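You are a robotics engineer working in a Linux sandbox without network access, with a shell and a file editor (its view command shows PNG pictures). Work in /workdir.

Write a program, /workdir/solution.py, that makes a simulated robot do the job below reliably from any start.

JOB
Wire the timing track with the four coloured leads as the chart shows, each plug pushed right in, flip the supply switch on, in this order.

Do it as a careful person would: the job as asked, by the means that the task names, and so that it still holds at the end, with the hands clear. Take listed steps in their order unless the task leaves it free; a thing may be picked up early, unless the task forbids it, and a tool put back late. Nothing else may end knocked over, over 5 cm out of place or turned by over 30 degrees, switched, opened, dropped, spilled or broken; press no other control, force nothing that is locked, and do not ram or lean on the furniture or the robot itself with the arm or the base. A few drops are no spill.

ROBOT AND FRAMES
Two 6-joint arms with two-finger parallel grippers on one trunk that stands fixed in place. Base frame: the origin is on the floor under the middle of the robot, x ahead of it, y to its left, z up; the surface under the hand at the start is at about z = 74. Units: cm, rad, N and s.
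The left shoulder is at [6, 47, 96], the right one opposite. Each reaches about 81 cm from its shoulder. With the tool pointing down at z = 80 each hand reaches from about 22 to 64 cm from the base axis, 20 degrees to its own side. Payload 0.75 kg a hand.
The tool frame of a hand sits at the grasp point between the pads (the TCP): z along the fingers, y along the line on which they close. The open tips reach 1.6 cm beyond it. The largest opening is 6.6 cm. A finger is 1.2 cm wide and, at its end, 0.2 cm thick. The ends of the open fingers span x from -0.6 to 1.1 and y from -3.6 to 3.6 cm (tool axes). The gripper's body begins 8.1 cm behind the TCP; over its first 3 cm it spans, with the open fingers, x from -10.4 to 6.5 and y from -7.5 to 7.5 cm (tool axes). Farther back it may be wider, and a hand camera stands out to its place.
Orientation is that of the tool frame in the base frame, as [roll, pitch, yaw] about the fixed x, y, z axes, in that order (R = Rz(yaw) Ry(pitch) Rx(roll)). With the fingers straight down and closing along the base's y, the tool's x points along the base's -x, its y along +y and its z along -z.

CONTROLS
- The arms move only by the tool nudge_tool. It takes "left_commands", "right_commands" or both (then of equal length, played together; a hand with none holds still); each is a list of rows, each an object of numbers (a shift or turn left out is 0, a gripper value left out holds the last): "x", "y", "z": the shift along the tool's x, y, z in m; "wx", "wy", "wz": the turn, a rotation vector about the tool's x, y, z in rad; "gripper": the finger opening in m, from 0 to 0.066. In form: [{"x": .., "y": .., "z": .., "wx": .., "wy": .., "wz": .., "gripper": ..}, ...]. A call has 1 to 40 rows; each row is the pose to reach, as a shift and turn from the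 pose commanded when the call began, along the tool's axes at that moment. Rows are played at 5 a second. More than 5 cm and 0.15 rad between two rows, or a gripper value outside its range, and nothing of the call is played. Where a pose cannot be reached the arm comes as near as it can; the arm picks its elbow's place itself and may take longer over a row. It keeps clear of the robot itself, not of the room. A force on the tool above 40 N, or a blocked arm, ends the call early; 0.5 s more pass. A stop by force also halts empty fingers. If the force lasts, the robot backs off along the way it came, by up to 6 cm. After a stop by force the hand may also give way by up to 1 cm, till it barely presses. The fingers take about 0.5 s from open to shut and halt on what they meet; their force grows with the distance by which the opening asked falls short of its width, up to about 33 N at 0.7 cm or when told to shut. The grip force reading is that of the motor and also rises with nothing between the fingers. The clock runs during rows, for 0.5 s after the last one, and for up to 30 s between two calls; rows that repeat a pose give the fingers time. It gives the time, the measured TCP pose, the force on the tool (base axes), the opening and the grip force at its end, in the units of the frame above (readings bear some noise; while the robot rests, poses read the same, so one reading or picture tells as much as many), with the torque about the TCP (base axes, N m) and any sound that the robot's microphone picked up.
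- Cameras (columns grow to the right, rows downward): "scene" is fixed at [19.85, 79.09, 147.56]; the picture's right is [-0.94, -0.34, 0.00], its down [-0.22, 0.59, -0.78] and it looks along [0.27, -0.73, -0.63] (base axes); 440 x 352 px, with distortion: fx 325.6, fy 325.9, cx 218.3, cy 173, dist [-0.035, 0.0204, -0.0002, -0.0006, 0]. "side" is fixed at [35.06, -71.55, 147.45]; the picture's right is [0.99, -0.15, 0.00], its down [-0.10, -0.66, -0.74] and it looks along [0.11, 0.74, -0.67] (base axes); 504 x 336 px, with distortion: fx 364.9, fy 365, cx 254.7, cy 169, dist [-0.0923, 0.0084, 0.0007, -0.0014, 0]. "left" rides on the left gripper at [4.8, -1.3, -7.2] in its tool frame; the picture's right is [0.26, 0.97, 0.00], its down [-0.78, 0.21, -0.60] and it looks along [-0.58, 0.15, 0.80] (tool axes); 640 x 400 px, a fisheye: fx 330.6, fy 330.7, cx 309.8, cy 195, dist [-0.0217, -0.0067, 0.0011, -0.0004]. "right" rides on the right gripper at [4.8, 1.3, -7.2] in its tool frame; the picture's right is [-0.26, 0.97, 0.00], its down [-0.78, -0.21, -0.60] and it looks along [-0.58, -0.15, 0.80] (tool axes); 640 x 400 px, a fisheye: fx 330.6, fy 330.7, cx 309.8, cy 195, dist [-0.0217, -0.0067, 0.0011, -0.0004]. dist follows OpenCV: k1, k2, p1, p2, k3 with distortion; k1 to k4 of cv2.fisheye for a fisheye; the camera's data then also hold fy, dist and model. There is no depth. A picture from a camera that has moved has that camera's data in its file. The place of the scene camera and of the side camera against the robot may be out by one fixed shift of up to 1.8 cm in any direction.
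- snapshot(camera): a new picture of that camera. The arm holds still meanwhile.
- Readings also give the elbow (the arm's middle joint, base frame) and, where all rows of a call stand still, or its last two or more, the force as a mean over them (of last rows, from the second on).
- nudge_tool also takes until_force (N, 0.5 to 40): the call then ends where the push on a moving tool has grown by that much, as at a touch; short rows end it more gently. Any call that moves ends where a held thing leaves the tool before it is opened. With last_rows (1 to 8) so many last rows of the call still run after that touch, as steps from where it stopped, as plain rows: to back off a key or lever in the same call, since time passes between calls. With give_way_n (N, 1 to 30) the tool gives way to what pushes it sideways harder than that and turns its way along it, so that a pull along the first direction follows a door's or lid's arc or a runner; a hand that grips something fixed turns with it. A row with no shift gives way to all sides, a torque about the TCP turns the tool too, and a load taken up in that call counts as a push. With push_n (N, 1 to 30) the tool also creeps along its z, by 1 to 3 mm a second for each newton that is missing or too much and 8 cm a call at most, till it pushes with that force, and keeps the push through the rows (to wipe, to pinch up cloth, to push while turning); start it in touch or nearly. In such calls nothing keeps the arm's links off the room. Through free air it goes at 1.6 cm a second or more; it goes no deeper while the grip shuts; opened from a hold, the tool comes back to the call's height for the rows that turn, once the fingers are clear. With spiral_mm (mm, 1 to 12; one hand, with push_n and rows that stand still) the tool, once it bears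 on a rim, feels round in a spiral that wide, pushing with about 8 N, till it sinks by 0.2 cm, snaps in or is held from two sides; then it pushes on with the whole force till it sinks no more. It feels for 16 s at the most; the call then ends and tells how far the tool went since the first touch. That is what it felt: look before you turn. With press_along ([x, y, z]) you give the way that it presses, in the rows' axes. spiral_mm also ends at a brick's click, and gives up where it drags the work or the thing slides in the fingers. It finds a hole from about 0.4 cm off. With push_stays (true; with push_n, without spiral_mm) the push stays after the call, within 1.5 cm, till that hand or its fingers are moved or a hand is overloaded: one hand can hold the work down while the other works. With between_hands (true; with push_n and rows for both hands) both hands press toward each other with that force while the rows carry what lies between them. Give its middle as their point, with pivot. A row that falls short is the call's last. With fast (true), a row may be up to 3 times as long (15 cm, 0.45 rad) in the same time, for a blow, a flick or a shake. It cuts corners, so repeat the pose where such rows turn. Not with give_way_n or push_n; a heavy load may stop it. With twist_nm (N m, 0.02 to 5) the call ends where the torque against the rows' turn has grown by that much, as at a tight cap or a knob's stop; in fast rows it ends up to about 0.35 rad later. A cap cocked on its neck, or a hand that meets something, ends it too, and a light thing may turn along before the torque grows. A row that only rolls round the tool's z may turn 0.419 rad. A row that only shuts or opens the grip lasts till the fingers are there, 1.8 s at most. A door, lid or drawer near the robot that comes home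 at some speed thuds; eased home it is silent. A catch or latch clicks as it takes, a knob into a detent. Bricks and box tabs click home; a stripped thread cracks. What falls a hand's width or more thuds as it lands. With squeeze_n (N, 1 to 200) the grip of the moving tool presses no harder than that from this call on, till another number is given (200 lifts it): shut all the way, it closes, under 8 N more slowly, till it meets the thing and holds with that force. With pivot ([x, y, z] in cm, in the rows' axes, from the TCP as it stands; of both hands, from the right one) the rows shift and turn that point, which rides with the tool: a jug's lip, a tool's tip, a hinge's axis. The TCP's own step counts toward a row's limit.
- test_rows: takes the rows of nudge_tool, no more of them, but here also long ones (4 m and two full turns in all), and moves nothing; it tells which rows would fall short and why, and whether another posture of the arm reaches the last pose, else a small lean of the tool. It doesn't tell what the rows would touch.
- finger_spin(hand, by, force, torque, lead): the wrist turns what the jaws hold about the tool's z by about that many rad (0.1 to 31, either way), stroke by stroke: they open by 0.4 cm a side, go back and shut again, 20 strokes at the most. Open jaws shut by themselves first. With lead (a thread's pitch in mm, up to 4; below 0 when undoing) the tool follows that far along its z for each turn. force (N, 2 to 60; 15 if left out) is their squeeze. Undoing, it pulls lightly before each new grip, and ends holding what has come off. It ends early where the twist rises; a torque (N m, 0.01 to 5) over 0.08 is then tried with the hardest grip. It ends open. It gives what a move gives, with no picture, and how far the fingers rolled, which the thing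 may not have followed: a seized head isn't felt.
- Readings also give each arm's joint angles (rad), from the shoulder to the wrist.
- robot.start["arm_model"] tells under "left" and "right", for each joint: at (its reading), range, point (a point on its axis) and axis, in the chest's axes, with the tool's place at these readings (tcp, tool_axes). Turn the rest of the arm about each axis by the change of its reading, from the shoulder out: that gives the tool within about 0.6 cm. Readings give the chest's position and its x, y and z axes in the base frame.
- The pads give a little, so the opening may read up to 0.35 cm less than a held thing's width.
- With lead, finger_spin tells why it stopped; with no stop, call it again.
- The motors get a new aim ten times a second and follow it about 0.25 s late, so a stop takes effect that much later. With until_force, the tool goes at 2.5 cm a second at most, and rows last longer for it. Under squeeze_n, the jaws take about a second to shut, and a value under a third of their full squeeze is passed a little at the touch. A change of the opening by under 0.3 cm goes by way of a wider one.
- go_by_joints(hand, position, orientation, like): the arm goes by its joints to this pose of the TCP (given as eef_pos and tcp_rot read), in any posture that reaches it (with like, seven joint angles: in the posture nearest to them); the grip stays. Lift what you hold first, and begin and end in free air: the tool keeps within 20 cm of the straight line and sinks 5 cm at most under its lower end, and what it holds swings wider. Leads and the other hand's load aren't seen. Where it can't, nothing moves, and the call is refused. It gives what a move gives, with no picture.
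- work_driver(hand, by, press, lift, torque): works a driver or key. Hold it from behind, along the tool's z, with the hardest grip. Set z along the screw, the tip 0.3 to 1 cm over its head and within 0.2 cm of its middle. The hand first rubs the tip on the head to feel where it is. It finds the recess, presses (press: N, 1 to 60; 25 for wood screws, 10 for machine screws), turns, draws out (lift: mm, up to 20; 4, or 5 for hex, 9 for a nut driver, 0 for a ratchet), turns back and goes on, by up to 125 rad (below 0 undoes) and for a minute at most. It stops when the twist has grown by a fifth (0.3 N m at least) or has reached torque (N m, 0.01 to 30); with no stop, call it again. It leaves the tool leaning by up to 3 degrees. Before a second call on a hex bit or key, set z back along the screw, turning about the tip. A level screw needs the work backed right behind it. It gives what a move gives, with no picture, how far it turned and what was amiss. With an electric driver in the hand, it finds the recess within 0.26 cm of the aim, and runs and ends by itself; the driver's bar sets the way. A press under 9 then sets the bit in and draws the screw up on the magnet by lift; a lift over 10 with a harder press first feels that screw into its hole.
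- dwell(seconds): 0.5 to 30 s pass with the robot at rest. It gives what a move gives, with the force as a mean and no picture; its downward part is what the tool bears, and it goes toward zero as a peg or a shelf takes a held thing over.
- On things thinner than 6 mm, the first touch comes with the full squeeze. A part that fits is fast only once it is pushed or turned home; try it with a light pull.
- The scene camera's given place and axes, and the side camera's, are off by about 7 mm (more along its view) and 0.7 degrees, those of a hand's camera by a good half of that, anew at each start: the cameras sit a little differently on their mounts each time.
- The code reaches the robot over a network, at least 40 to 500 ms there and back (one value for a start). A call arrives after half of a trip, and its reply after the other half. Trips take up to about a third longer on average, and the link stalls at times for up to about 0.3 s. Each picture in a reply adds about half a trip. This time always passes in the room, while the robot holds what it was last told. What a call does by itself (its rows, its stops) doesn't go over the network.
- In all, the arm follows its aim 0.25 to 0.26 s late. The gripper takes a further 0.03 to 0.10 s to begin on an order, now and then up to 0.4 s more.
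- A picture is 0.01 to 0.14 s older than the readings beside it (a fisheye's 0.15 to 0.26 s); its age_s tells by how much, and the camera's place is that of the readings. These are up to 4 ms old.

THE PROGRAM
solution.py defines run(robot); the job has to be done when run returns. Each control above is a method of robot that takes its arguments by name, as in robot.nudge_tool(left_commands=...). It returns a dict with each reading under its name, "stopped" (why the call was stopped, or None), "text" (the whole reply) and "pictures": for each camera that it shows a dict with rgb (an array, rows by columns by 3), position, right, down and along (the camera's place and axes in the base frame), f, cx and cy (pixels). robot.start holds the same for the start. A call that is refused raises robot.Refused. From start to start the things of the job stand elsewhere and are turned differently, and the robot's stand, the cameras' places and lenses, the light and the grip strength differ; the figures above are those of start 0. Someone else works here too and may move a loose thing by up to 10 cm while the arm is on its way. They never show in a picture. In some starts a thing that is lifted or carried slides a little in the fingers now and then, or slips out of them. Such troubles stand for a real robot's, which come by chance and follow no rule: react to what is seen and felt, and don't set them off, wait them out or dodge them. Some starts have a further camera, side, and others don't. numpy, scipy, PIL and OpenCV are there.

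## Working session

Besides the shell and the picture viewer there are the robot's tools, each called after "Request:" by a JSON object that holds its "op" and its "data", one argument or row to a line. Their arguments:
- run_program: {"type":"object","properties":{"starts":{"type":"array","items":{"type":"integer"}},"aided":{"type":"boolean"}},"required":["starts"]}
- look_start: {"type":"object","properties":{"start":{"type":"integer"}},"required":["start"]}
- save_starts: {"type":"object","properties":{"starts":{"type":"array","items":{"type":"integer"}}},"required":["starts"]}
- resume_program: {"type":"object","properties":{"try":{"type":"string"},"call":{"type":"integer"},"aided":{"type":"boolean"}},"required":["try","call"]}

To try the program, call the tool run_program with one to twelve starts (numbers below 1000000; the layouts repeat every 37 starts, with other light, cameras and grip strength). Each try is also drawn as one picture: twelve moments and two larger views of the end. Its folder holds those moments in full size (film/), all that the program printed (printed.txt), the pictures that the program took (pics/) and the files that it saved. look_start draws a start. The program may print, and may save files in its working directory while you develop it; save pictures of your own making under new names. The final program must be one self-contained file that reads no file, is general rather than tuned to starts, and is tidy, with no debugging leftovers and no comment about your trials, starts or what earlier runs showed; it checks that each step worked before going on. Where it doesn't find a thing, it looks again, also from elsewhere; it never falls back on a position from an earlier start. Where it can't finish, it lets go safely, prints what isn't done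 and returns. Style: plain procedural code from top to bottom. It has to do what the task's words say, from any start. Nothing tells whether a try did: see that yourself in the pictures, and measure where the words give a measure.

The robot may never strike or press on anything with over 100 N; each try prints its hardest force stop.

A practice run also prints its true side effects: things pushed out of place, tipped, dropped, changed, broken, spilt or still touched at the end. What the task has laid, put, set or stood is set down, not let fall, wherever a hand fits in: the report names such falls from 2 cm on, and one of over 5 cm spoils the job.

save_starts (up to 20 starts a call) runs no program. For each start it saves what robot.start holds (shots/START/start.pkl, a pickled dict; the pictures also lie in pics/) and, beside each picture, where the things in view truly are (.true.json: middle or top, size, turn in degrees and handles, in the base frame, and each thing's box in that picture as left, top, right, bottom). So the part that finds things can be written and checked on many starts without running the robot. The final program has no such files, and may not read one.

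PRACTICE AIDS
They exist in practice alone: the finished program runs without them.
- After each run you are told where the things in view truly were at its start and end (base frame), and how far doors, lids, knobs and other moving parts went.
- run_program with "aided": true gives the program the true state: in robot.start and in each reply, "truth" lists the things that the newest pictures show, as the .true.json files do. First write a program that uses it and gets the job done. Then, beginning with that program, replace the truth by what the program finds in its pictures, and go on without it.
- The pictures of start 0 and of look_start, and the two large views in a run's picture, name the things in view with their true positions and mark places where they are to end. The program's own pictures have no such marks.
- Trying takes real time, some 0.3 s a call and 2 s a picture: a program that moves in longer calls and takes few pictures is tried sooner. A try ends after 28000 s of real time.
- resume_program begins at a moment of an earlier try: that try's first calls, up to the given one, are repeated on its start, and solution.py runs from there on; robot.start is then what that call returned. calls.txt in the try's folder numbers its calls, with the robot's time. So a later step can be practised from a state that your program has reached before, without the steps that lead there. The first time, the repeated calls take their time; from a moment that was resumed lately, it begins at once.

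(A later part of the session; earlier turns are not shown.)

View /workdir/view/a.png

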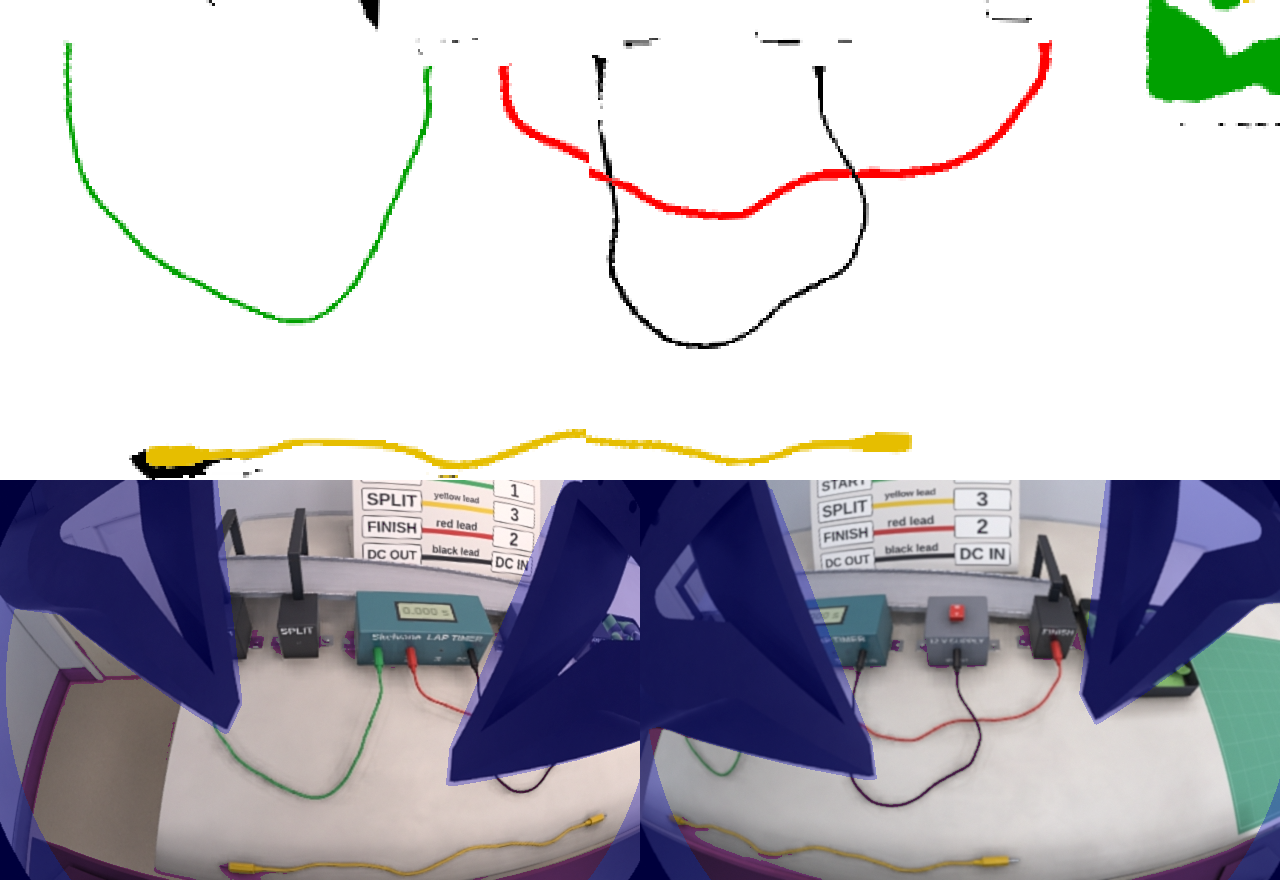

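```bash
cd /workdir; wc -l src/*.py; cat src/a_model.py src/b_arm.py
```

```text
  199 src/a_model.py
  309 src/b_arm.py
  305 src/c_see.py
  145 src/d_plugs.py
  157 src/e_look.py
  313 src/f_work.py
  181 src/g_plan.py
   45 src/h_switch.py
 1654 total
"""Wire the timing track as its chart shows, then switch the supply on.

Places are in cm, in the frame of the track's row of boxes: the origin lies on the table under
the supply's socket, x runs into the boxes, y along them to the left and z up. The hand cameras
find this frame from the print on the boxes, which also calibrates the arms as they work.
A plug's frame sits in the middle of its body's front face, with x along the pin.
"""
from collections import Counter, namedtuple
from contextlib import suppress
from functools import lru_cache
from itertools import product
from types import SimpleNamespace

import cv2
import numpy as np
from numpy.linalg import inv, norm
from scipy import ndimage
from scipy.spatial.transform import Rotation

# ---------------------------------------------------------------- the things of the job

# The chart: for each lead its socket on the timer, and the one on a gate or the supply.
CHART = {"green": ("1", "START"), "black": ("DC IN", "DC OUT"), "red": ("2", "FINISH"), "yellow": ("3", "SPLIT")}
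# Boxes: x of the front, y of the middle, width, height.
BOXES = {
    "START": (1.5, 51.0, 5.5, 7.5),
    "SPLIT": (1.5, 39.5, 5.5, 7.5),
    "timer": (0.0, 21.0, 19.9, 7.9),
    "supply": (0.0, 0.0, 8.8, 7.0),
    "FINISH": (1.5, -14.5, 5.5, 7.5),
}
# Sockets: box, y, radius of the hole.
SOCKETS = {
    "START": ("START", 51.0, 0.2),
    "SPLIT": ("SPLIT", 39.5, 0.2),
    "1": ("timer", 28.2, 0.2),
    "2": ("timer", 23.4, 0.2),
    "3": ("timer", 18.6, 0.2),
    "DC IN": ("timer", 13.8, 0.3),
    "DC OUT": ("supply", 0.0, 0.3),
    "FINISH": ("FINISH", -14.5, 0.2),
}
SOCKET_Z = 4.0
BOX_DEPTH = 12.0
TABLE_HEIGHT = 74.0  # in the base frame
TABLE_X, TABLE_Y = (-31.0, 2.5), (-32.0, 57.5)  # the free table before the boxes
# What stands on the table, by its lowest and highest corner: the boxes, the arches, the switch, the track, a tray.
OBSTACLES = np.array(
    [[[x, y - width / 2, 0], [BOX_DEPTH, y + width / 2, height]] for x, y, width, height in BOXES.values()]
    + [[[7, BOXES[gate][1] - 0.8, 0], [25, BOXES[gate][1] + 0.8, height]]
       for gate, height in (("START", 17.1), ("SPLIT", 16.1), ("FINISH", 11.6))]
    + [[[2.5, -1.2, 0], [5.7, 1.2, 8.4]], [[9, -19, 0], [23, 56, 9]], [[-6, -41, 0], [14, -20.5, 5]]])
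# Print on the fronts: box, text, y of its middle, z of its base line, height of a capital.
LABELS = [
    ("START", "START", 51.0, 6.05, 0.998),
    ("SPLIT", "SPLIT", 39.5, 5.99, 1.136),
    ("timer", "Skelvane", 25.76, 6.27, 1.113),
    ("timer", "LAP", 19.79, 6.27, 1.098),
    ("timer", "TIMER", 15.28, 6.27, 1.098),
    ("timer", "1", 28.2, 1.25, 1.166),
    ("timer", "2", 23.4, 1.25, 1.145),
    ("timer", "3", 18.6, 1.25, 1.145),
    ("timer", "DC IN", 13.8, 1.41, 0.846),
    ("supply", "12 V SUPPLY", 0.0, 5.65, 0.831),
    ("supply", "DC OUT", 0.0, 1.52, 0.594),
    ("FINISH", "FINISH", -14.5, 6.06, 0.984),
]
# The print's letters, 40 units high: width, and the strokes' middle lines.
GLYPHS = {
    " ": (16, ""),
    "1": (32, "8,32 18,37 17,3|8,3 26,3"),
    "2": (32, "6,32 12,37 21,37 26,32 24,24 8,9 5,3 26,3"),
    "3": (32, "6,32 11,37 21,37 26,30 21,23 15,21 22,19 26,12 23,5 13,3 6,8"),
    "A": (42, "6,3 21,39 36,3|12,14 30,13"),
    "C": (42, "35,31 31,36 21,37 10,34 6,20 10,7 21,2 31,5 35,10"),
    "D": (42, "8,3 8,37 24,36 33,31 36,18 32,7 20,3 8,3"),
    "E": (39, "32,37 8,36 8,3 33,3|8,20 30,20"),
    "F": (36, "8,3 8,36 30,37|8,18 29,18"),
    "H": (42, "8,3 8,37|34,2 34,37|7,21 35,21"),
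    "I": (16, "8,3 8,37"),
    "L": (36, "8,37 8,3 30,3"),
    "M": (48, "7,3 9,38 24,4 39,38 41,3"),
    "N": (42, "7,3 8,38 33,2 34,37"),
    "O": (45, "22,38 10,33 6,19 10,7 22,2 34,6 40,19 35,33 22,38"),
    "P": (39, "8,3 8,37 26,36 33,32 32,22 26,17 8,17"),
    "R": (42, "8,3 8,36 26,37 34,33 35,26 29,19 8,18|24,18 35,2"),
    "S": (39, "31,33 26,37 16,37 10,35 7,29 10,24 31,17 33,11 30,5 22,2 13,3 6,8"),
    "T": (36, "4,37 31,37|18,37 18,3"),
    "U": (42, "8,37 8,11 12,5 21,2 29,5 34,10 34,37"),
    "V": (39, "6,37 20,1 34,37"),
    "Y": (39, "6,38 19,17 32,38|20,19 19,3"),
    "a": (32, "8,25 16,29 24,25 26,4 29,3|24,17 7,14 6,5 13,2 24,8"),
    "e": (32, "6,16 27,17 23,26 16,28 9,25 5,16 9,5 17,2 24,5"),
    "k": (32, "8,38 7,3|24,27 9,12|17,17 26,3"),
    "l": (16, "8,38 8,3"),
    "n": (36, "8,28 8,3|9,23 19,28 26,27 28,21 28,3"),
    "v": (32, "5,27 16,1 27,28"),
}
KERNING = {"TA": -5, "LY": -6}
PRINT_SCALE = 25  # pixels a cm in the drawings of the fronts

PLUG_RADIUS, BODY_LENGTH, SLEEVE_LENGTH = 0.593, 3.0, 0.9
GRIP_POINT = np.array([-1.8, 0.0, 0.0])
LEAD_LENGTH = 45.3
# Pins: length, radius.
PINS = {"green": (1.4, 0.175), "yellow": (1.4, 0.175), "red": (1.4, 0.175), "black": (0.95, 0.275)}

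# ---------------------------------------------------------------- the robot's hands

MOVING_JOINTS = [0, 1, 3, 4, 5, 6]
WIDE, NARROW = 6.6, 2.7  # openings of the fingers
# Points of a finger in tool axes, with y counted outward from half the opening.
FINGER_TIP = np.array([0.49, 0.0, 1.55])
FINGER_EDGES = np.array([
    [[-1.78, 0.47, -3.2], [-0.05, 0.0, 1.55]],
    [[-0.05, 0.0, 1.55], [1.03, 0.0, 1.55]],
    [[0.9, 0.24, 1.59], [1.59, 1.65, -1.78]],
])
FINGER_PARTS = [
    np.array([[-0.05, 0.0, 1.55], [1.03, 0.0, 1.55], [-0.05, 0.15, 1.55], [1.0, 0.15, 1.55], [-2.45, 0.65, -5.05],
              [-2.45, 2.54, -5.05], [1.9, 0.57, -3.69], [1.85, 1.9, -3.0], [1.9, 2.54, -3.69]]),
    np.array([[x, y, z] for x, z in ((1.9, -3.69), (2.72, -4.6), (2.89, -5.02), (2.61, -5.58), (1.23, -8.0),
                                     (-2.45, -8.0), (-2.45, -5.05)) for y in (0.108 * (1.55 - z), 2.54)]),
]
# The rest of a hand, by lowest and highest corner: the fingers' rail, the wrist, and a camera on either side.
HAND_PARTS = np.array([[[-2.5, -7.5, -9.7], [1.5, 7.5, -7.3]], [[-3.5, -3.5, -20], [3.5, 3.5, -9.7]],
                       [[-11.5, -2.4, -13.5], [-3.5, 2.4, -10]], [[2.5, -3.0, -10.5], [6.5, 3.0, -7]]])
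TRUNK_FRONT, TRUNK_TOP = 17.8, 83.6  # in the base frame: the robot keeps its hands out of this


class GiveUp(Exception):
    """A step can't be done."""


# ---------------------------------------------------------------- poses

ABOUT_TURN = np.diag([-1.0, -1.0, 1.0, 1.0])


def turn(vector):
    return cv2.Rodrigues(np.asarray(vector, float))[0]


def rigid(position=(0, 0, 0), rotation=(0, 0, 0)):
    """A 4 x 4 pose from a position and a rotation vector or matrix."""
    pose = np.eye(4)
    pose[:3, :3] = turn(rotation) if np.ndim(rotation) == 1 else Rotation.from_matrix(rotation).as_matrix()
    pose[:3, 3] = position
    return pose


def carry(pose, points):
    return np.asarray(points, float) @ pose[:3, :3].T + pose[:3, 3]


def nudged(pose, step):
    """The pose shifted by step[:3] and turned about its own origin by step[3:], in the outer axes."""
    out = pose.copy()
    out[:3, 3] += step[:3]
    if len(step) > 3:
        out[:3, :3] = turn(step[3:]) @ pose[:3, :3]
    return out


def step_between(start, end):
    return np.r_[end[:3, 3] - start[:3, 3], Rotation.from_matrix(end[:3, :3] @ start[:3, :3].T).as_rotvec()]


def cross_matrix(v):
    return np.cross(np.eye(3), v)


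def wrapped(angle):
    return (angle + np.pi) % (2 * np.pi) - np.pi


def tool_pose(tip, yaw=0.0, tilt=0.0, roll=0.0):
    """The tool with the fingertips at tip, facing along yaw, the fingers tilted ahead and rolled about that way."""
    axes = turn([0, 0, yaw]) @ turn([roll, 0, 0]) @ turn([0, np.pi - tilt, 0])
    return rigid(tip - axes @ FINGER_TIP, axes)


def facing(tool):
    return np.arctan2(-tool[1, 0], -tool[0, 0])


def heading(plug):
    return np.arctan2(plug[1, 0], plug[0, 0])


def socket_place(name):
    box, y, _ = SOCKETS[name]
    return np.array([BOXES[box][0], y, SOCKET_Z])


def colour_for(socket):
    return next(colour for colour, sockets in CHART.items() if socket in sockets)


# ---------------------------------------------------------------- arms

OFFSET_SPREAD = np.radians([1.2, 1.0, 1.2, 3.0, 3.0, 4.0])
PLAY_SPREAD = np.array([0.2, 0.2, 0.2, 0.01, 0.01, 0.01])
# How far (rad) the joints come to rest behind their command, by weight and friction: turning forward, turning back.
LAGS = np.array([[3.5, -9, 1, 1, 1, 5], [-4.5, -34, -15.5, -1, -2, -5]]) / 1000
COMPLIANCE = np.array([10, 3.7, 3.7, 12, 8, 45]) / 1000  # of the joints, in rad for a N m


def set_up(robot):
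    """All that is known about the robot and the table.

    cell.state holds the place and turn of the boxes in the base frame and, for each arm, the offsets
    of its joint readings and the play that is left over at the tool; cell.cov is its covariance.
    """
    cell = SimpleNamespace(robot=robot, hands=[], state=np.zeros(28), fronts=draw_fronts(), seated={},
                           unchecked=[], popped=False, tries=Counter(), misses=Counter(), pulled=[], stops=0,
                           chance=np.random.default_rng(0))
    cell.cov = np.diag(np.r_[2.0, 2.0, 0.7, 0.02, OFFSET_SPREAD, PLAY_SPREAD, OFFSET_SPREAD, PLAY_SPREAD] ** 2)
    chest = rigid(robot.start["chest position"], np.transpose(robot.start["chest axes"]))
    for name, side, slot in (("left", 1, 4), ("right", -1, 16)):
        model = robot.start["arm_model"][name]
        at, limits, points, axes = (np.array(model[key])[MOVING_JOINTS] for key in ("at", "range", "point", "axis"))
        cell.hands.append(SimpleNamespace(
            name=name, side=side, offsets=slice(slot, slot + 6), play=slice(slot + 6, slot + 12),
            at=at, limits=limits, points=carry(chest, points),
            axes=axes / norm(axes, axis=1)[:, None] @ chest[:3, :3].T,
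            home=chest @ rigid(model["tcp"], np.transpose(model["tool_axes"])), read=None, load=None,
            lags=LAGS.copy(), ways=np.zeros(6)))
    take_readings(cell, robot.start)
    for hand in cell.hands:
        hand.aim = hand.read
        hand.mount = inv(hand.read) @ given_pose(robot.start["pictures"][hand.name])
    return cell


def take_readings(cell, reply):
    """Notes the readings. What is known of an arm's play fades as the arm moves. A pop is a plug coming out."""
    if "pop" in str(reply.get("heard")):
        cell.popped = True
        cell.unchecked += [socket for socket in cell.seated if socket not in cell.unchecked]
    for hand in cell.hands:
        turned = Rotation.from_euler("xyz", reply[hand.name + "_tcp_rot"]).as_matrix()
        read = rigid(reply[hand.name + "_eef_pos"], turned)
        if hand.read is not None:
            step = step_between(hand.read, read)
            kept = np.exp(-norm(step[:3]) / 30 - norm(step[3:]))
            cell.state[hand.play] *= kept
            cell.cov[hand.play] *= kept
            cell.cov[:, hand.play] *= kept
            cell.cov[hand.play, hand.play] += (1 - kept ** 2) * np.diag(PLAY_SPREAD ** 2)
        hand.read = read
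        rounded = np.array(reply[hand.name + "_joint angles"])[MOVING_JOINTS]
        fine = solve_joints(hand, read, rounded)
        hand.joints = rounded if fine is None else fine
        hand.width = reply[hand.name + "_gripper_width"]
        hand.force = np.array(reply[hand.name + "_contact_force"])


def forward(hand, joints):
    """The tool's pose in the base frame at these joint angles, and the joints' axes and points."""
    rotation, shift, axes, points = np.eye(3), np.zeros(3), [], []
    for axis, point, angle in zip(hand.axes, hand.points, joints - hand.at):
        axes.append(rotation @ axis)
        points.append(rotation @ point + shift)
        rotation = rotation @ turn(axis * angle)
        shift = points[-1] - rotation @ point
    pose = rigid(shift)
    pose[:3, :3] = rotation
    return pose @ hand.home, np.array(axes), np.array(points)


def solve_joints(hand, pose, joints):
    """The joint angles nearest to the given ones for a pose in the base frame, or None."""
    for _ in range(40):
        now, axes, points = forward(hand, joints)
        weight = np.array([1, 1, 1, 20, 20, 20])
        error = step_between(now, pose) * weight
        if norm(error) < 1e-3:
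            return joints
        jacobian = np.c_[np.cross(axes, now[:3, 3] - points), axes].T * weight[:, None]
        step = np.linalg.solve(jacobian.T @ jacobian + 0.05 * np.eye(6), jacobian.T @ error)
        joints = joints + step * min(1.0, 0.35 / abs(step).max())
    return None


def boxes_in_base(state):
    return rigid(state[:3], [0, 0, state[3]])


def true_tool(cell, hand, state=None):
    """Where the tool truly is."""
    state = cell.state if state is None else state
    pose = forward(hand, hand.joints + state[hand.offsets])[0]
    return nudged(inv(boxes_in_base(state)) @ pose, state[hand.play])


def posture(cell, hand, tool, near=None):
    """The joint readings at which the tool truly has this pose, or None.

    They lie near the given ones, else the elbow is up and the wrist bent down.
    """
    pose = boxes_in_base(cell.state) @ nudged(tool, -cell.state[hand.play])
    if near is None:
        reach = pose[:3, 3] - hand.points[1]
        near = np.array([-hand.side * np.arctan2(reach[1], reach[0]), 0.6, 1.7, 0.0, 0.85, 0.0])
        start, axes, _ = forward(hand, near)
        near[5] = wrapped(facing(pose) - facing(start)) * np.sign(axes[5, 2])
    joints = solve_joints(hand, pose, near + cell.state[hand.offsets])
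    return None if joints is None else wrapped(joints - cell.state[hand.offsets])


def ease(hand, joints):
    """How far (rad) the arm is from a joint's stop, a straight elbow or wrist, or the trunk; below 0 it's too near."""
    if joints is None:
        return -1.0
    to_stop = np.minimum(joints - hand.limits[:, 0], hand.limits[:, 1] - joints).min()
    x, _, z = carry(forward(hand, joints)[0], hand_points(NARROW)).T
    to_trunk = np.maximum(x - TRUNK_FRONT, z - TRUNK_TOP).min()
    return min(to_stop - 0.06, (joints[2] - 0.5) / 2, joints[4] - 0.15, 1.9 - abs(joints[3]), (to_trunk - 0.7) / 30)


def line(start, end, stride=3.0, swing=None):
    """Poses on the straight way between two, turning about the vertical by swing (else the short way)."""
    if swing is None:
        swing = wrapped(facing(end) - facing(start))
    rest = step_between(start, nudged(end, [0, 0, 0, 0, 0, -swing]))
    count = int(np.ceil(max(norm(rest[:3]) / stride, (abs(swing) + norm(rest[3:])) / 0.13, 1)))
    return [nudged(nudged(start, rest * part), [0, 0, 0, 0, 0, swing * part])
            for part in np.arange(1, count + 1) / count]


def swing_between(cell, hand, start, end):
    """The turn about the vertical between two true poses, the way round that the wrist allows."""
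    swing = wrapped(facing(end) - facing(start))
    first, last = posture(cell, hand, start), posture(cell, hand, end)
    if first is None or last is None:
        return swing
    by_joints = forward(hand, (first + last) / 2)[1][:, 2] @ (last - first)
    return by_joints + wrapped(swing - by_joints)


def way_through(cell, hand, tools, stride=3.0):
    return [tool for start, end in zip(tools, tools[1:])
            for tool in line(start, end, stride, swing_between(cell, hand, start, end))]


def within_reach(cell, hand, *tools, margin=0.0):
    """Whether the arm can take these poses and the straight ways between them."""
    return (all(ease(hand, posture(cell, hand, tool)) >= margin for tool in tools)
            and all(ease(hand, posture(cell, hand, tool)) > -0.03 for tool in way_through(cell, hand, tools)[::2]))


def lag_scale(hand, joints):
    """The shoulder's lag grows with the reach."""
    return np.r_[1, norm((forward(hand, joints)[0][:3, 3] - hand.points[1])[:2]) / 50, 1, 1, 1, 1]


def aim_for(hand, joints):
    """The pose to command so that the joints, turning the way they do, come to rest at these angles."""
    lags = (hand.lags[0] * (1 + hand.ways) + hand.lags[1] * (1 - hand.ways)) / 2
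    return forward(hand, joints + lags * lag_scale(hand, joints))[0]


def realign(cell, hand):
    """Commands the hand's present pose in absolute terms, as rows count from a pose that a stop leaves unknown."""
    hand.ways = np.zeros(6)
    hand.aim = aim_for(hand, hand.joints)
    try:
        reply = cell.robot.go_by_joints(
            hand=hand.name, position=hand.aim[:3, 3].tolist(), like=np.insert(hand.joints, 2, 0.0).tolist(),
            orientation=Rotation.from_matrix(hand.aim[:3, :3]).as_euler("xyz").tolist())
    except cell.robot.Refused:
        hand.aim = hand.read
    else:
        take_readings(cell, reply)
        trace_move(cell, hand, reply, 0, 'BY JOINTS')  #D


def play(cell, hand, aims, opening, wait):
    """Commands these poses in turn, and the opening after a wait of some rows. Gives the last reply's text."""
    aims = [aim for start, end in zip([hand.aim] + aims, aims) for aim in line(start, end, 4.8)]
    for first in range(0, len(aims), 40):
        rows = []
        for aim in aims[first:first + 40]:
            step = step_between(np.eye(4), inv(hand.aim) @ aim) / [100, 100, 100, 1, 1, 1]
            rows.append(dict(zip(("x", "y", "z", "wx", "wy", "wz"), map(float, step))))
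            if opening is not None and len(rows) > wait:
                rows[-1]["gripper"] = min(float(opening) / 100, 0.066)
        try:
            reply = cell.robot.nudge_tool(**{hand.name + "_commands": rows})
        except cell.robot.Refused as reason:
            raise GiveUp(f"a move was refused: {reason}") from reason
        hand.aim = aim
        take_readings(cell, reply)
        trace_move(cell, hand, reply, len(rows), '')  #D
        if reply["stopped"]:
            cell.stops += 1
            realign(cell, hand)
            raise GiveUp(f"the {hand.name} hand was stopped: {reply['stopped']}")
        if "out of reach" in reply["text"]:
            realign(cell, hand)
    return reply["text"]


def steer(cell, hand, path, opening=None, wait=0):
    """Leads the joints through these angles, against their friction. Gives the text of the reply."""
    aims = []
    for before, joints in zip([hand.joints] + path, path):
        hand.ways = np.clip(hand.ways + (joints - before) / 0.001, -1, 1)
        aims.append(aim_for(hand, joints))
    hand.target = path[-1]  #D
    return play(cell, hand, aims + aims[-1:], opening, wait)


def joint_path(cell, hand, tools, stride):
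    """The joint angles on straight ways through true poses. A stretch out of reach is bridged by the joints."""
    path, skipped = [hand.joints], 0
    for tool in way_through(cell, hand, [true_tool(cell, hand), *tools], stride):
        joints = posture(cell, hand, tool, path[-1])
        skipped += 1
        if ease(hand, joints) > -0.035 and abs(joints - path[-1]).max() < 0.6 * skipped:
            path += list(np.linspace(path[-1], joints, skipped + 1)[1:])
            skipped = 0
    if skipped:
        raise GiveUp(f"the {hand.name} arm doesn't reach that far")
    return path[1:]


def move(cell, hand, *tools, stride=3.0, opening=None, free=True):
    """Goes through these true poses. In free air it learns how far the joints trail, and checks that it got there."""
    start, path = hand.joints, joint_path(cell, hand, tools, stride)
    text = steer(cell, hand, path, opening)
    behind = (path[-1] - hand.joints) / lag_scale(hand, hand.joints)
    if free and abs(behind[:3]).max() < 0.015:
        turning = hand.ways * (abs(hand.ways) == 1) * (abs(path[-1] - start) > 0.002)
        hand.lags += (0.2 * abs(turning) + np.outer([0.1, -0.1], turning)) * np.clip(behind, -0.005, 0.005)
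        hand.lags = np.clip(hand.lags, LAGS - 0.012, LAGS + 0.012)
    elif free:
        realign(cell, hand)
        if norm((true_tool(cell, hand) - tools[-1])[:3, 3]) < 2.5:
            text = move(cell, hand, tools[-1], stride=stride, free=False)
        if norm((true_tool(cell, hand) - tools[-1])[:3, 3]) > 1.3:
            raise GiveUp(f"the {hand.name} hand is held back")
    return text


def shift(cell, hand, step, stride=1.5, **options):
    return move(cell, hand, nudged(true_tool(cell, hand), step), stride=stride, **options)


def yielding(cell, hand):
    """Which way the command must run ahead of the fingertips for them to bear straight on the boxes."""
    pose, axes, points = forward(hand, hand.joints)
    levers = np.cross(axes, carry(pose, FINGER_TIP) - points) @ boxes_in_base(cell.state)[:3, :3]
    way = levers.T @ (COMPLIANCE * levers[:, 0])
    return way / way[0]


def press(cell, hand, way, rows, **options):
    """Lets the robot press along a way by feel, after which the hand must be realigned. Gives the reply's text."""
    along = (true_tool(cell, hand)[:3, :3].T @ way / norm(way)).tolist()
    reply = cell.robot.nudge_tool(**{hand.name + "_commands": [{}] * rows}, press_along=along, **options)
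    take_readings(cell, reply)
    trace_move(cell, hand, reply, rows, options)  #D
    return reply["text"]


def set_opening(cell, hand, opening):
    """Lets the arm relax where it is, then opens or shuts the fingers."""
    hand.ways = np.zeros(6)
    steer(cell, hand, [hand.joints] * 4, opening, wait=2)


def distance_to_obstacles(points, seated=()):
    """How far points are from what stands on the table and from the plugs in these sockets."""
    plug = np.array([[-BODY_LENGTH - SLEEVE_LENGTH, -PLUG_RADIUS, -PLUG_RADIUS], [0, PLUG_RADIUS, PLUG_RADIUS]])
    boxes, points = np.array([*OBSTACLES, *(plug + socket_place(socket) for socket in seated)]), points[:, None]
    return norm(np.maximum(np.maximum(boxes[:, 0] - points, points - boxes[:, 1]), 0), axis=2).min(1)


@lru_cache
def hand_points(opening):
    points = [np.stack(np.meshgrid(*(np.linspace(low, high, int((high - low) / 1.5) + 2) for low, high in part.T)), -1)
              for part in HAND_PARTS]
    for part in FINGER_PARTS:
        for side in (1, -1):
            corners = finger_points(part, side, opening)
            points.append(np.linspace(corners, corners[2], 6))
    return np.vstack([part.reshape(-1, 3) for part in points])


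def clearance(cell, tool, opening):
    return distance_to_obstacles(carry(tool, hand_points(round(opening, 1))), cell.seated).min()


def travel(cell, hand, goal, opening):
    """Takes an empty hand to a pose, by a way above and before the boxes if the straight one is tight."""
    start = true_tool(cell, hand)
    wide = max(opening, hand.width)
    least = min(2.0, clearance(cell, start, wide), clearance(cell, goal, wide)) - 0.2
    for height, back in ((0, 9), (8, -8), (12, -14), (20, -18)):
        stops = [nudged(tool, [min(back - tool[0, 3], 0), 0, max(height - tool[2, 3], 0)]) for tool in (start, goal)]
        if all(clearance(cell, tool, wide) > least for tool in line(*stops, swing=swing_between(cell, hand, *stops))):
            break
    stops = [stop for stop, end in zip(stops, (start, goal)) if norm(stop - end) > 0]
    move(cell, hand, *stops, goal, stride=4.0, opening=opening)
```

```bash
cd /workdir; cat src/e_look.py
```

```text
# ---------------------------------------------------------------- looking around

TILT = 0.35  # of the fingers, ahead from the vertical
PLAN_STEP = 0.2  # cm between the points of the plan of the table
# From where each hand reads the print at first: x, y and z of the fingertips, and the way it faces.
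LOOKOUTS = {
    "left": [(-13, 27, 10, -0.26), (-10, 36, 7, 0.3), (-15, 33, 12, -0.4), (-13, 24, 11, 0.0), (-12, 42, 10, 0.0)],
    "right": [(-13, 2, 10, 0.26), (-10, 3, 7, 0.7), (-15, 6, 12, 0.5), (-13, -3, 11, 0.4), (-12, 9, 10, 0.3)],
}


def park(cell, hand, inward=0.26):
    """Raises the open hand over its own side of the table, out of the other one's way."""
    tool = tool_pose(np.array([36, hand.side * 34, TABLE_HEIGHT + 29]), -hand.side * inward)
    tool = inv(boxes_in_base(cell.state)) @ tool
    if norm(step_between(true_tool(cell, hand), tool) * [1, 1, 1, 20, 20, 20]) > 3:
        travel(cell, hand, tool, WIDE)


def make_room(cell, hand):
    park(cell, cell.hands[hand.side > 0])


def get_bearings(cell):
    """Finds how the cameras sit on the hands, and where the boxes are for either arm."""
    pictures = cell.robot.start["pictures"]
    for hand in cell.hands:
        hand.calibrated = calibrate_mount(hand, make_view(pictures[hand.name], None))
        realign(cell, hand)
    for inward in (0.26, 0.6, 0.0, 0.26):
        found = find_timer(cell, pictures.values())
        for hand in cell.hands:
            park(cell, hand, inward)
        if found:
            break
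        pictures = {name: cell.robot.snapshot(camera=name)["pictures"][name] for name in pictures}
    else:
        raise GiveUp("the timer isn't to be seen")
    for hand in cell.hands:
        calibrate_arm(cell, hand)
        park(cell, hand)


def calibrate_arm(cell, hand):
    """Looks at the print until two views in a row bear each other out."""
    before, agreeing = (cell.state.copy(), cell.cov.copy()), 0
    for *tip, yaw in LOOKOUTS[hand.name] * 2:
        travel(cell, hand, tool_pose(np.array(tip), yaw, TILT), WIDE)
        view = look(cell, hand)
        hand.calibrated = hand.calibrated or calibrate_mount(hand, view)
        agreeing = agreeing + 1 if hand.calibrated and len(locate(cell, hand, view)) >= 6 else 0
        if agreeing == 2:
            return
        if not agreeing:
            cell.state[:], cell.cov[:] = before
    raise GiveUp(f"the {hand.name} camera doesn't find the boxes")


def seated_shadow(cell, view):
    return shadow(view, [part + socket_place(socket) for socket, colour in cell.seated.items()
                         for part in plug_solids(colour)[:3]], margin=2)


def look_at_boxes(cell, hand):
    view = look(cell, hand)
    view.marks = locate(cell, hand, view, seated_shadow(cell, view))
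    return view


def look_at_table(cell, hand):
    """A view in which neither the boxes nor the plugs in them count as leads."""
    view = look_at_boxes(cell, hand)
    near = [box for box in OBSTACLES if (box.mean(0) - view.pose[:3, 3]) @ view.pose[:3, 2] > 0]
    view.colours["black"] &= ~shadow(view, [np.array(list(product(*box.T))) for box in near])
    for socket, colour in cell.seated.items():
        view.colours[colour] &= ~shadow(view, [plug_solids(colour)[0] + socket_place(socket)], margin=4)
    return view


def survey(cell, aside):
    """Looks over the table with both hands. Draws a plan of each colour, and gives the loose plugs, clearest first."""
    x, y = np.mgrid[TABLE_X[0]:TABLE_X[1]:PLAN_STEP, TABLE_Y[0]:TABLE_Y[1]:PLAN_STEP]
    places = np.dstack([x, y, 0 * x + 0.3])
    cell.plan, nearest, plugs = {colour: np.zeros(x.shape, np.float32) for colour in CHART}, 0 * x + 99, []
    for hand in sorted(cell.hands, key=lambda hand: hand.read[2, 3]):
        for ahead, tilt in ((-16.5, 0.03), (-26, -0.07)):
            tip = np.array([ahead, 16 + hand.side * (18 + aside), 32])
            travel(cell, hand, tool_pose(tip, -hand.side * (0.26 + 0.02 * aside), tilt), WIDE)
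            view = look_at_table(cell, hand)
            pixels, distance = project(view, places), norm(places - view.pose[:3, 3], axis=2)
            better = (sample(grown(view.hidden, 2), pixels, 1) < 0.01) & (distance < nearest)
            nearest[better] = distance[better]
            for colour, sockets in CHART.items():
                cell.plan[colour][better] = sample(view.colours[colour], pixels)[better]
                if set(sockets) - set(cell.seated):
                    plugs += spot_plugs(view, colour)
    dark = np.pad(cell.plan["black"], 11, "edge")
    cell.plan["black"] = cv2.morphologyEx(dark, cv2.MORPH_TOPHAT, np.ones((11, 11)))[11:-11, 11:-11]
    kept = []
    for plug in sorted(plugs, key=lambda plug: -plug.clarity):
        if all(other.colour != plug.colour or norm(other.pose[:3, 3] - plug.pose[:3, 3]) > 4 for other in kept):
            kept.append(plug)
            say('plug', plug.colour, pose_text(plug.pose), plug.clarity, 'crowd', plug_crowding(cell, plug))  #D
    return kept


def on_plan(plan, points):
    return sample(plan, (points[..., 1::-1] - [TABLE_Y[0], TABLE_X[0]]) / PLAN_STEP)


def crowding(cell, colour, spot, length=1.0, width=1.7):
    """How much of the room about a spot on a lead is taken by other leads, or by its own turns."""
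    along, across = np.mgrid[-length:length:11j, -width:width:21j]
    points = carry(spot, np.dstack([along, across, 0 * along]))
    return np.max([on_plan(plan, points) * ((name != colour) | (abs(across) > 1.2))
                   for name, plan in cell.plan.items()], axis=0).mean()


def plug_crowding(cell, plug):
    """How much is in the way of the fingers at a plug, or would be lifted by its nose."""
    return max(crowding(cell, plug.colour, plug.pose @ rigid(GRIP_POINT)),
               0.3 * crowding(cell, plug.colour, plug.pose @ rigid([0.3, 0, 0]), 1.1, 1.2))


def follow_lead(cell, colour, spot):
    """Spots along a lead, a cm apart, back from the given one and as far as the lead can be made out."""
    plan = cv2.GaussianBlur(cell.plan[colour], (0, 0), 1)
    spots, unseen = [rigid([*spot[:2, 3], 0.2], [0, 0, heading(spot)])], 0
    bends = np.linspace(-0.6, 0.6, 25)
    ways = -np.c_[np.cos(bends), np.sin(bends), 0 * bends]
    while len(spots) < LEAD_LENGTH and unseen < 3:
        scores = on_plan(plan, carry(spots[-1], ways[:, None] * np.linspace(0.5, 2, 7)[:, None])).mean(1)
        best = (scores - 0.2 * abs(bends)).argmax()
        unseen = unseen + 1 if scores[best] < 0.15 else 0
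        spots.append(spots[-1] @ rigid(ways[best], [0, 0, bends[best]]))
    return spots[:len(spots) - unseen]


def trace_from(cell, plug):
    """The spots along a plug's lead, and the numbers of those at which it meets another."""
    spots = follow_lead(cell, plug.colour, plug.pose @ rigid([-BODY_LENGTH - SLEEVE_LENGTH, 0, 0]))
    return spots, [number for number, spot in enumerate(spots) if crowding(cell, plug.colour, spot, 0.5, 0.7) > 0.04]


def lost_end(cell, colour, known):
    """Where a lead passes out of sight, on the longest stretch that leads away from its known end; or None."""
    seeds = np.argwhere(cell.plan[colour] > 0.6) * PLAN_STEP + [TABLE_X[0], TABLE_Y[0]]
    seeds = seeds[(seeds[:, 0] > TABLE_X[0] + 3) & (seeds[:, 0] < -3) & (seeds[:, 1] < TABLE_Y[1] - 3)]
    longest = []
    for x, y in cell.chance.permutation(seeds)[:25]:
        end = follow_lead(cell, colour, rigid([x, y, 0], [0, 0, cell.chance.uniform(0, 2 * np.pi)]))[-1]
        longest = max(longest, follow_lead(cell, colour, end @ ABOUT_TURN), key=len)
    if len(longest) < 8:
        return None
    return max(longest[0], longest[-1] @ ABOUT_TURN, key=lambda end: norm(end[:3, 3] - known))
```

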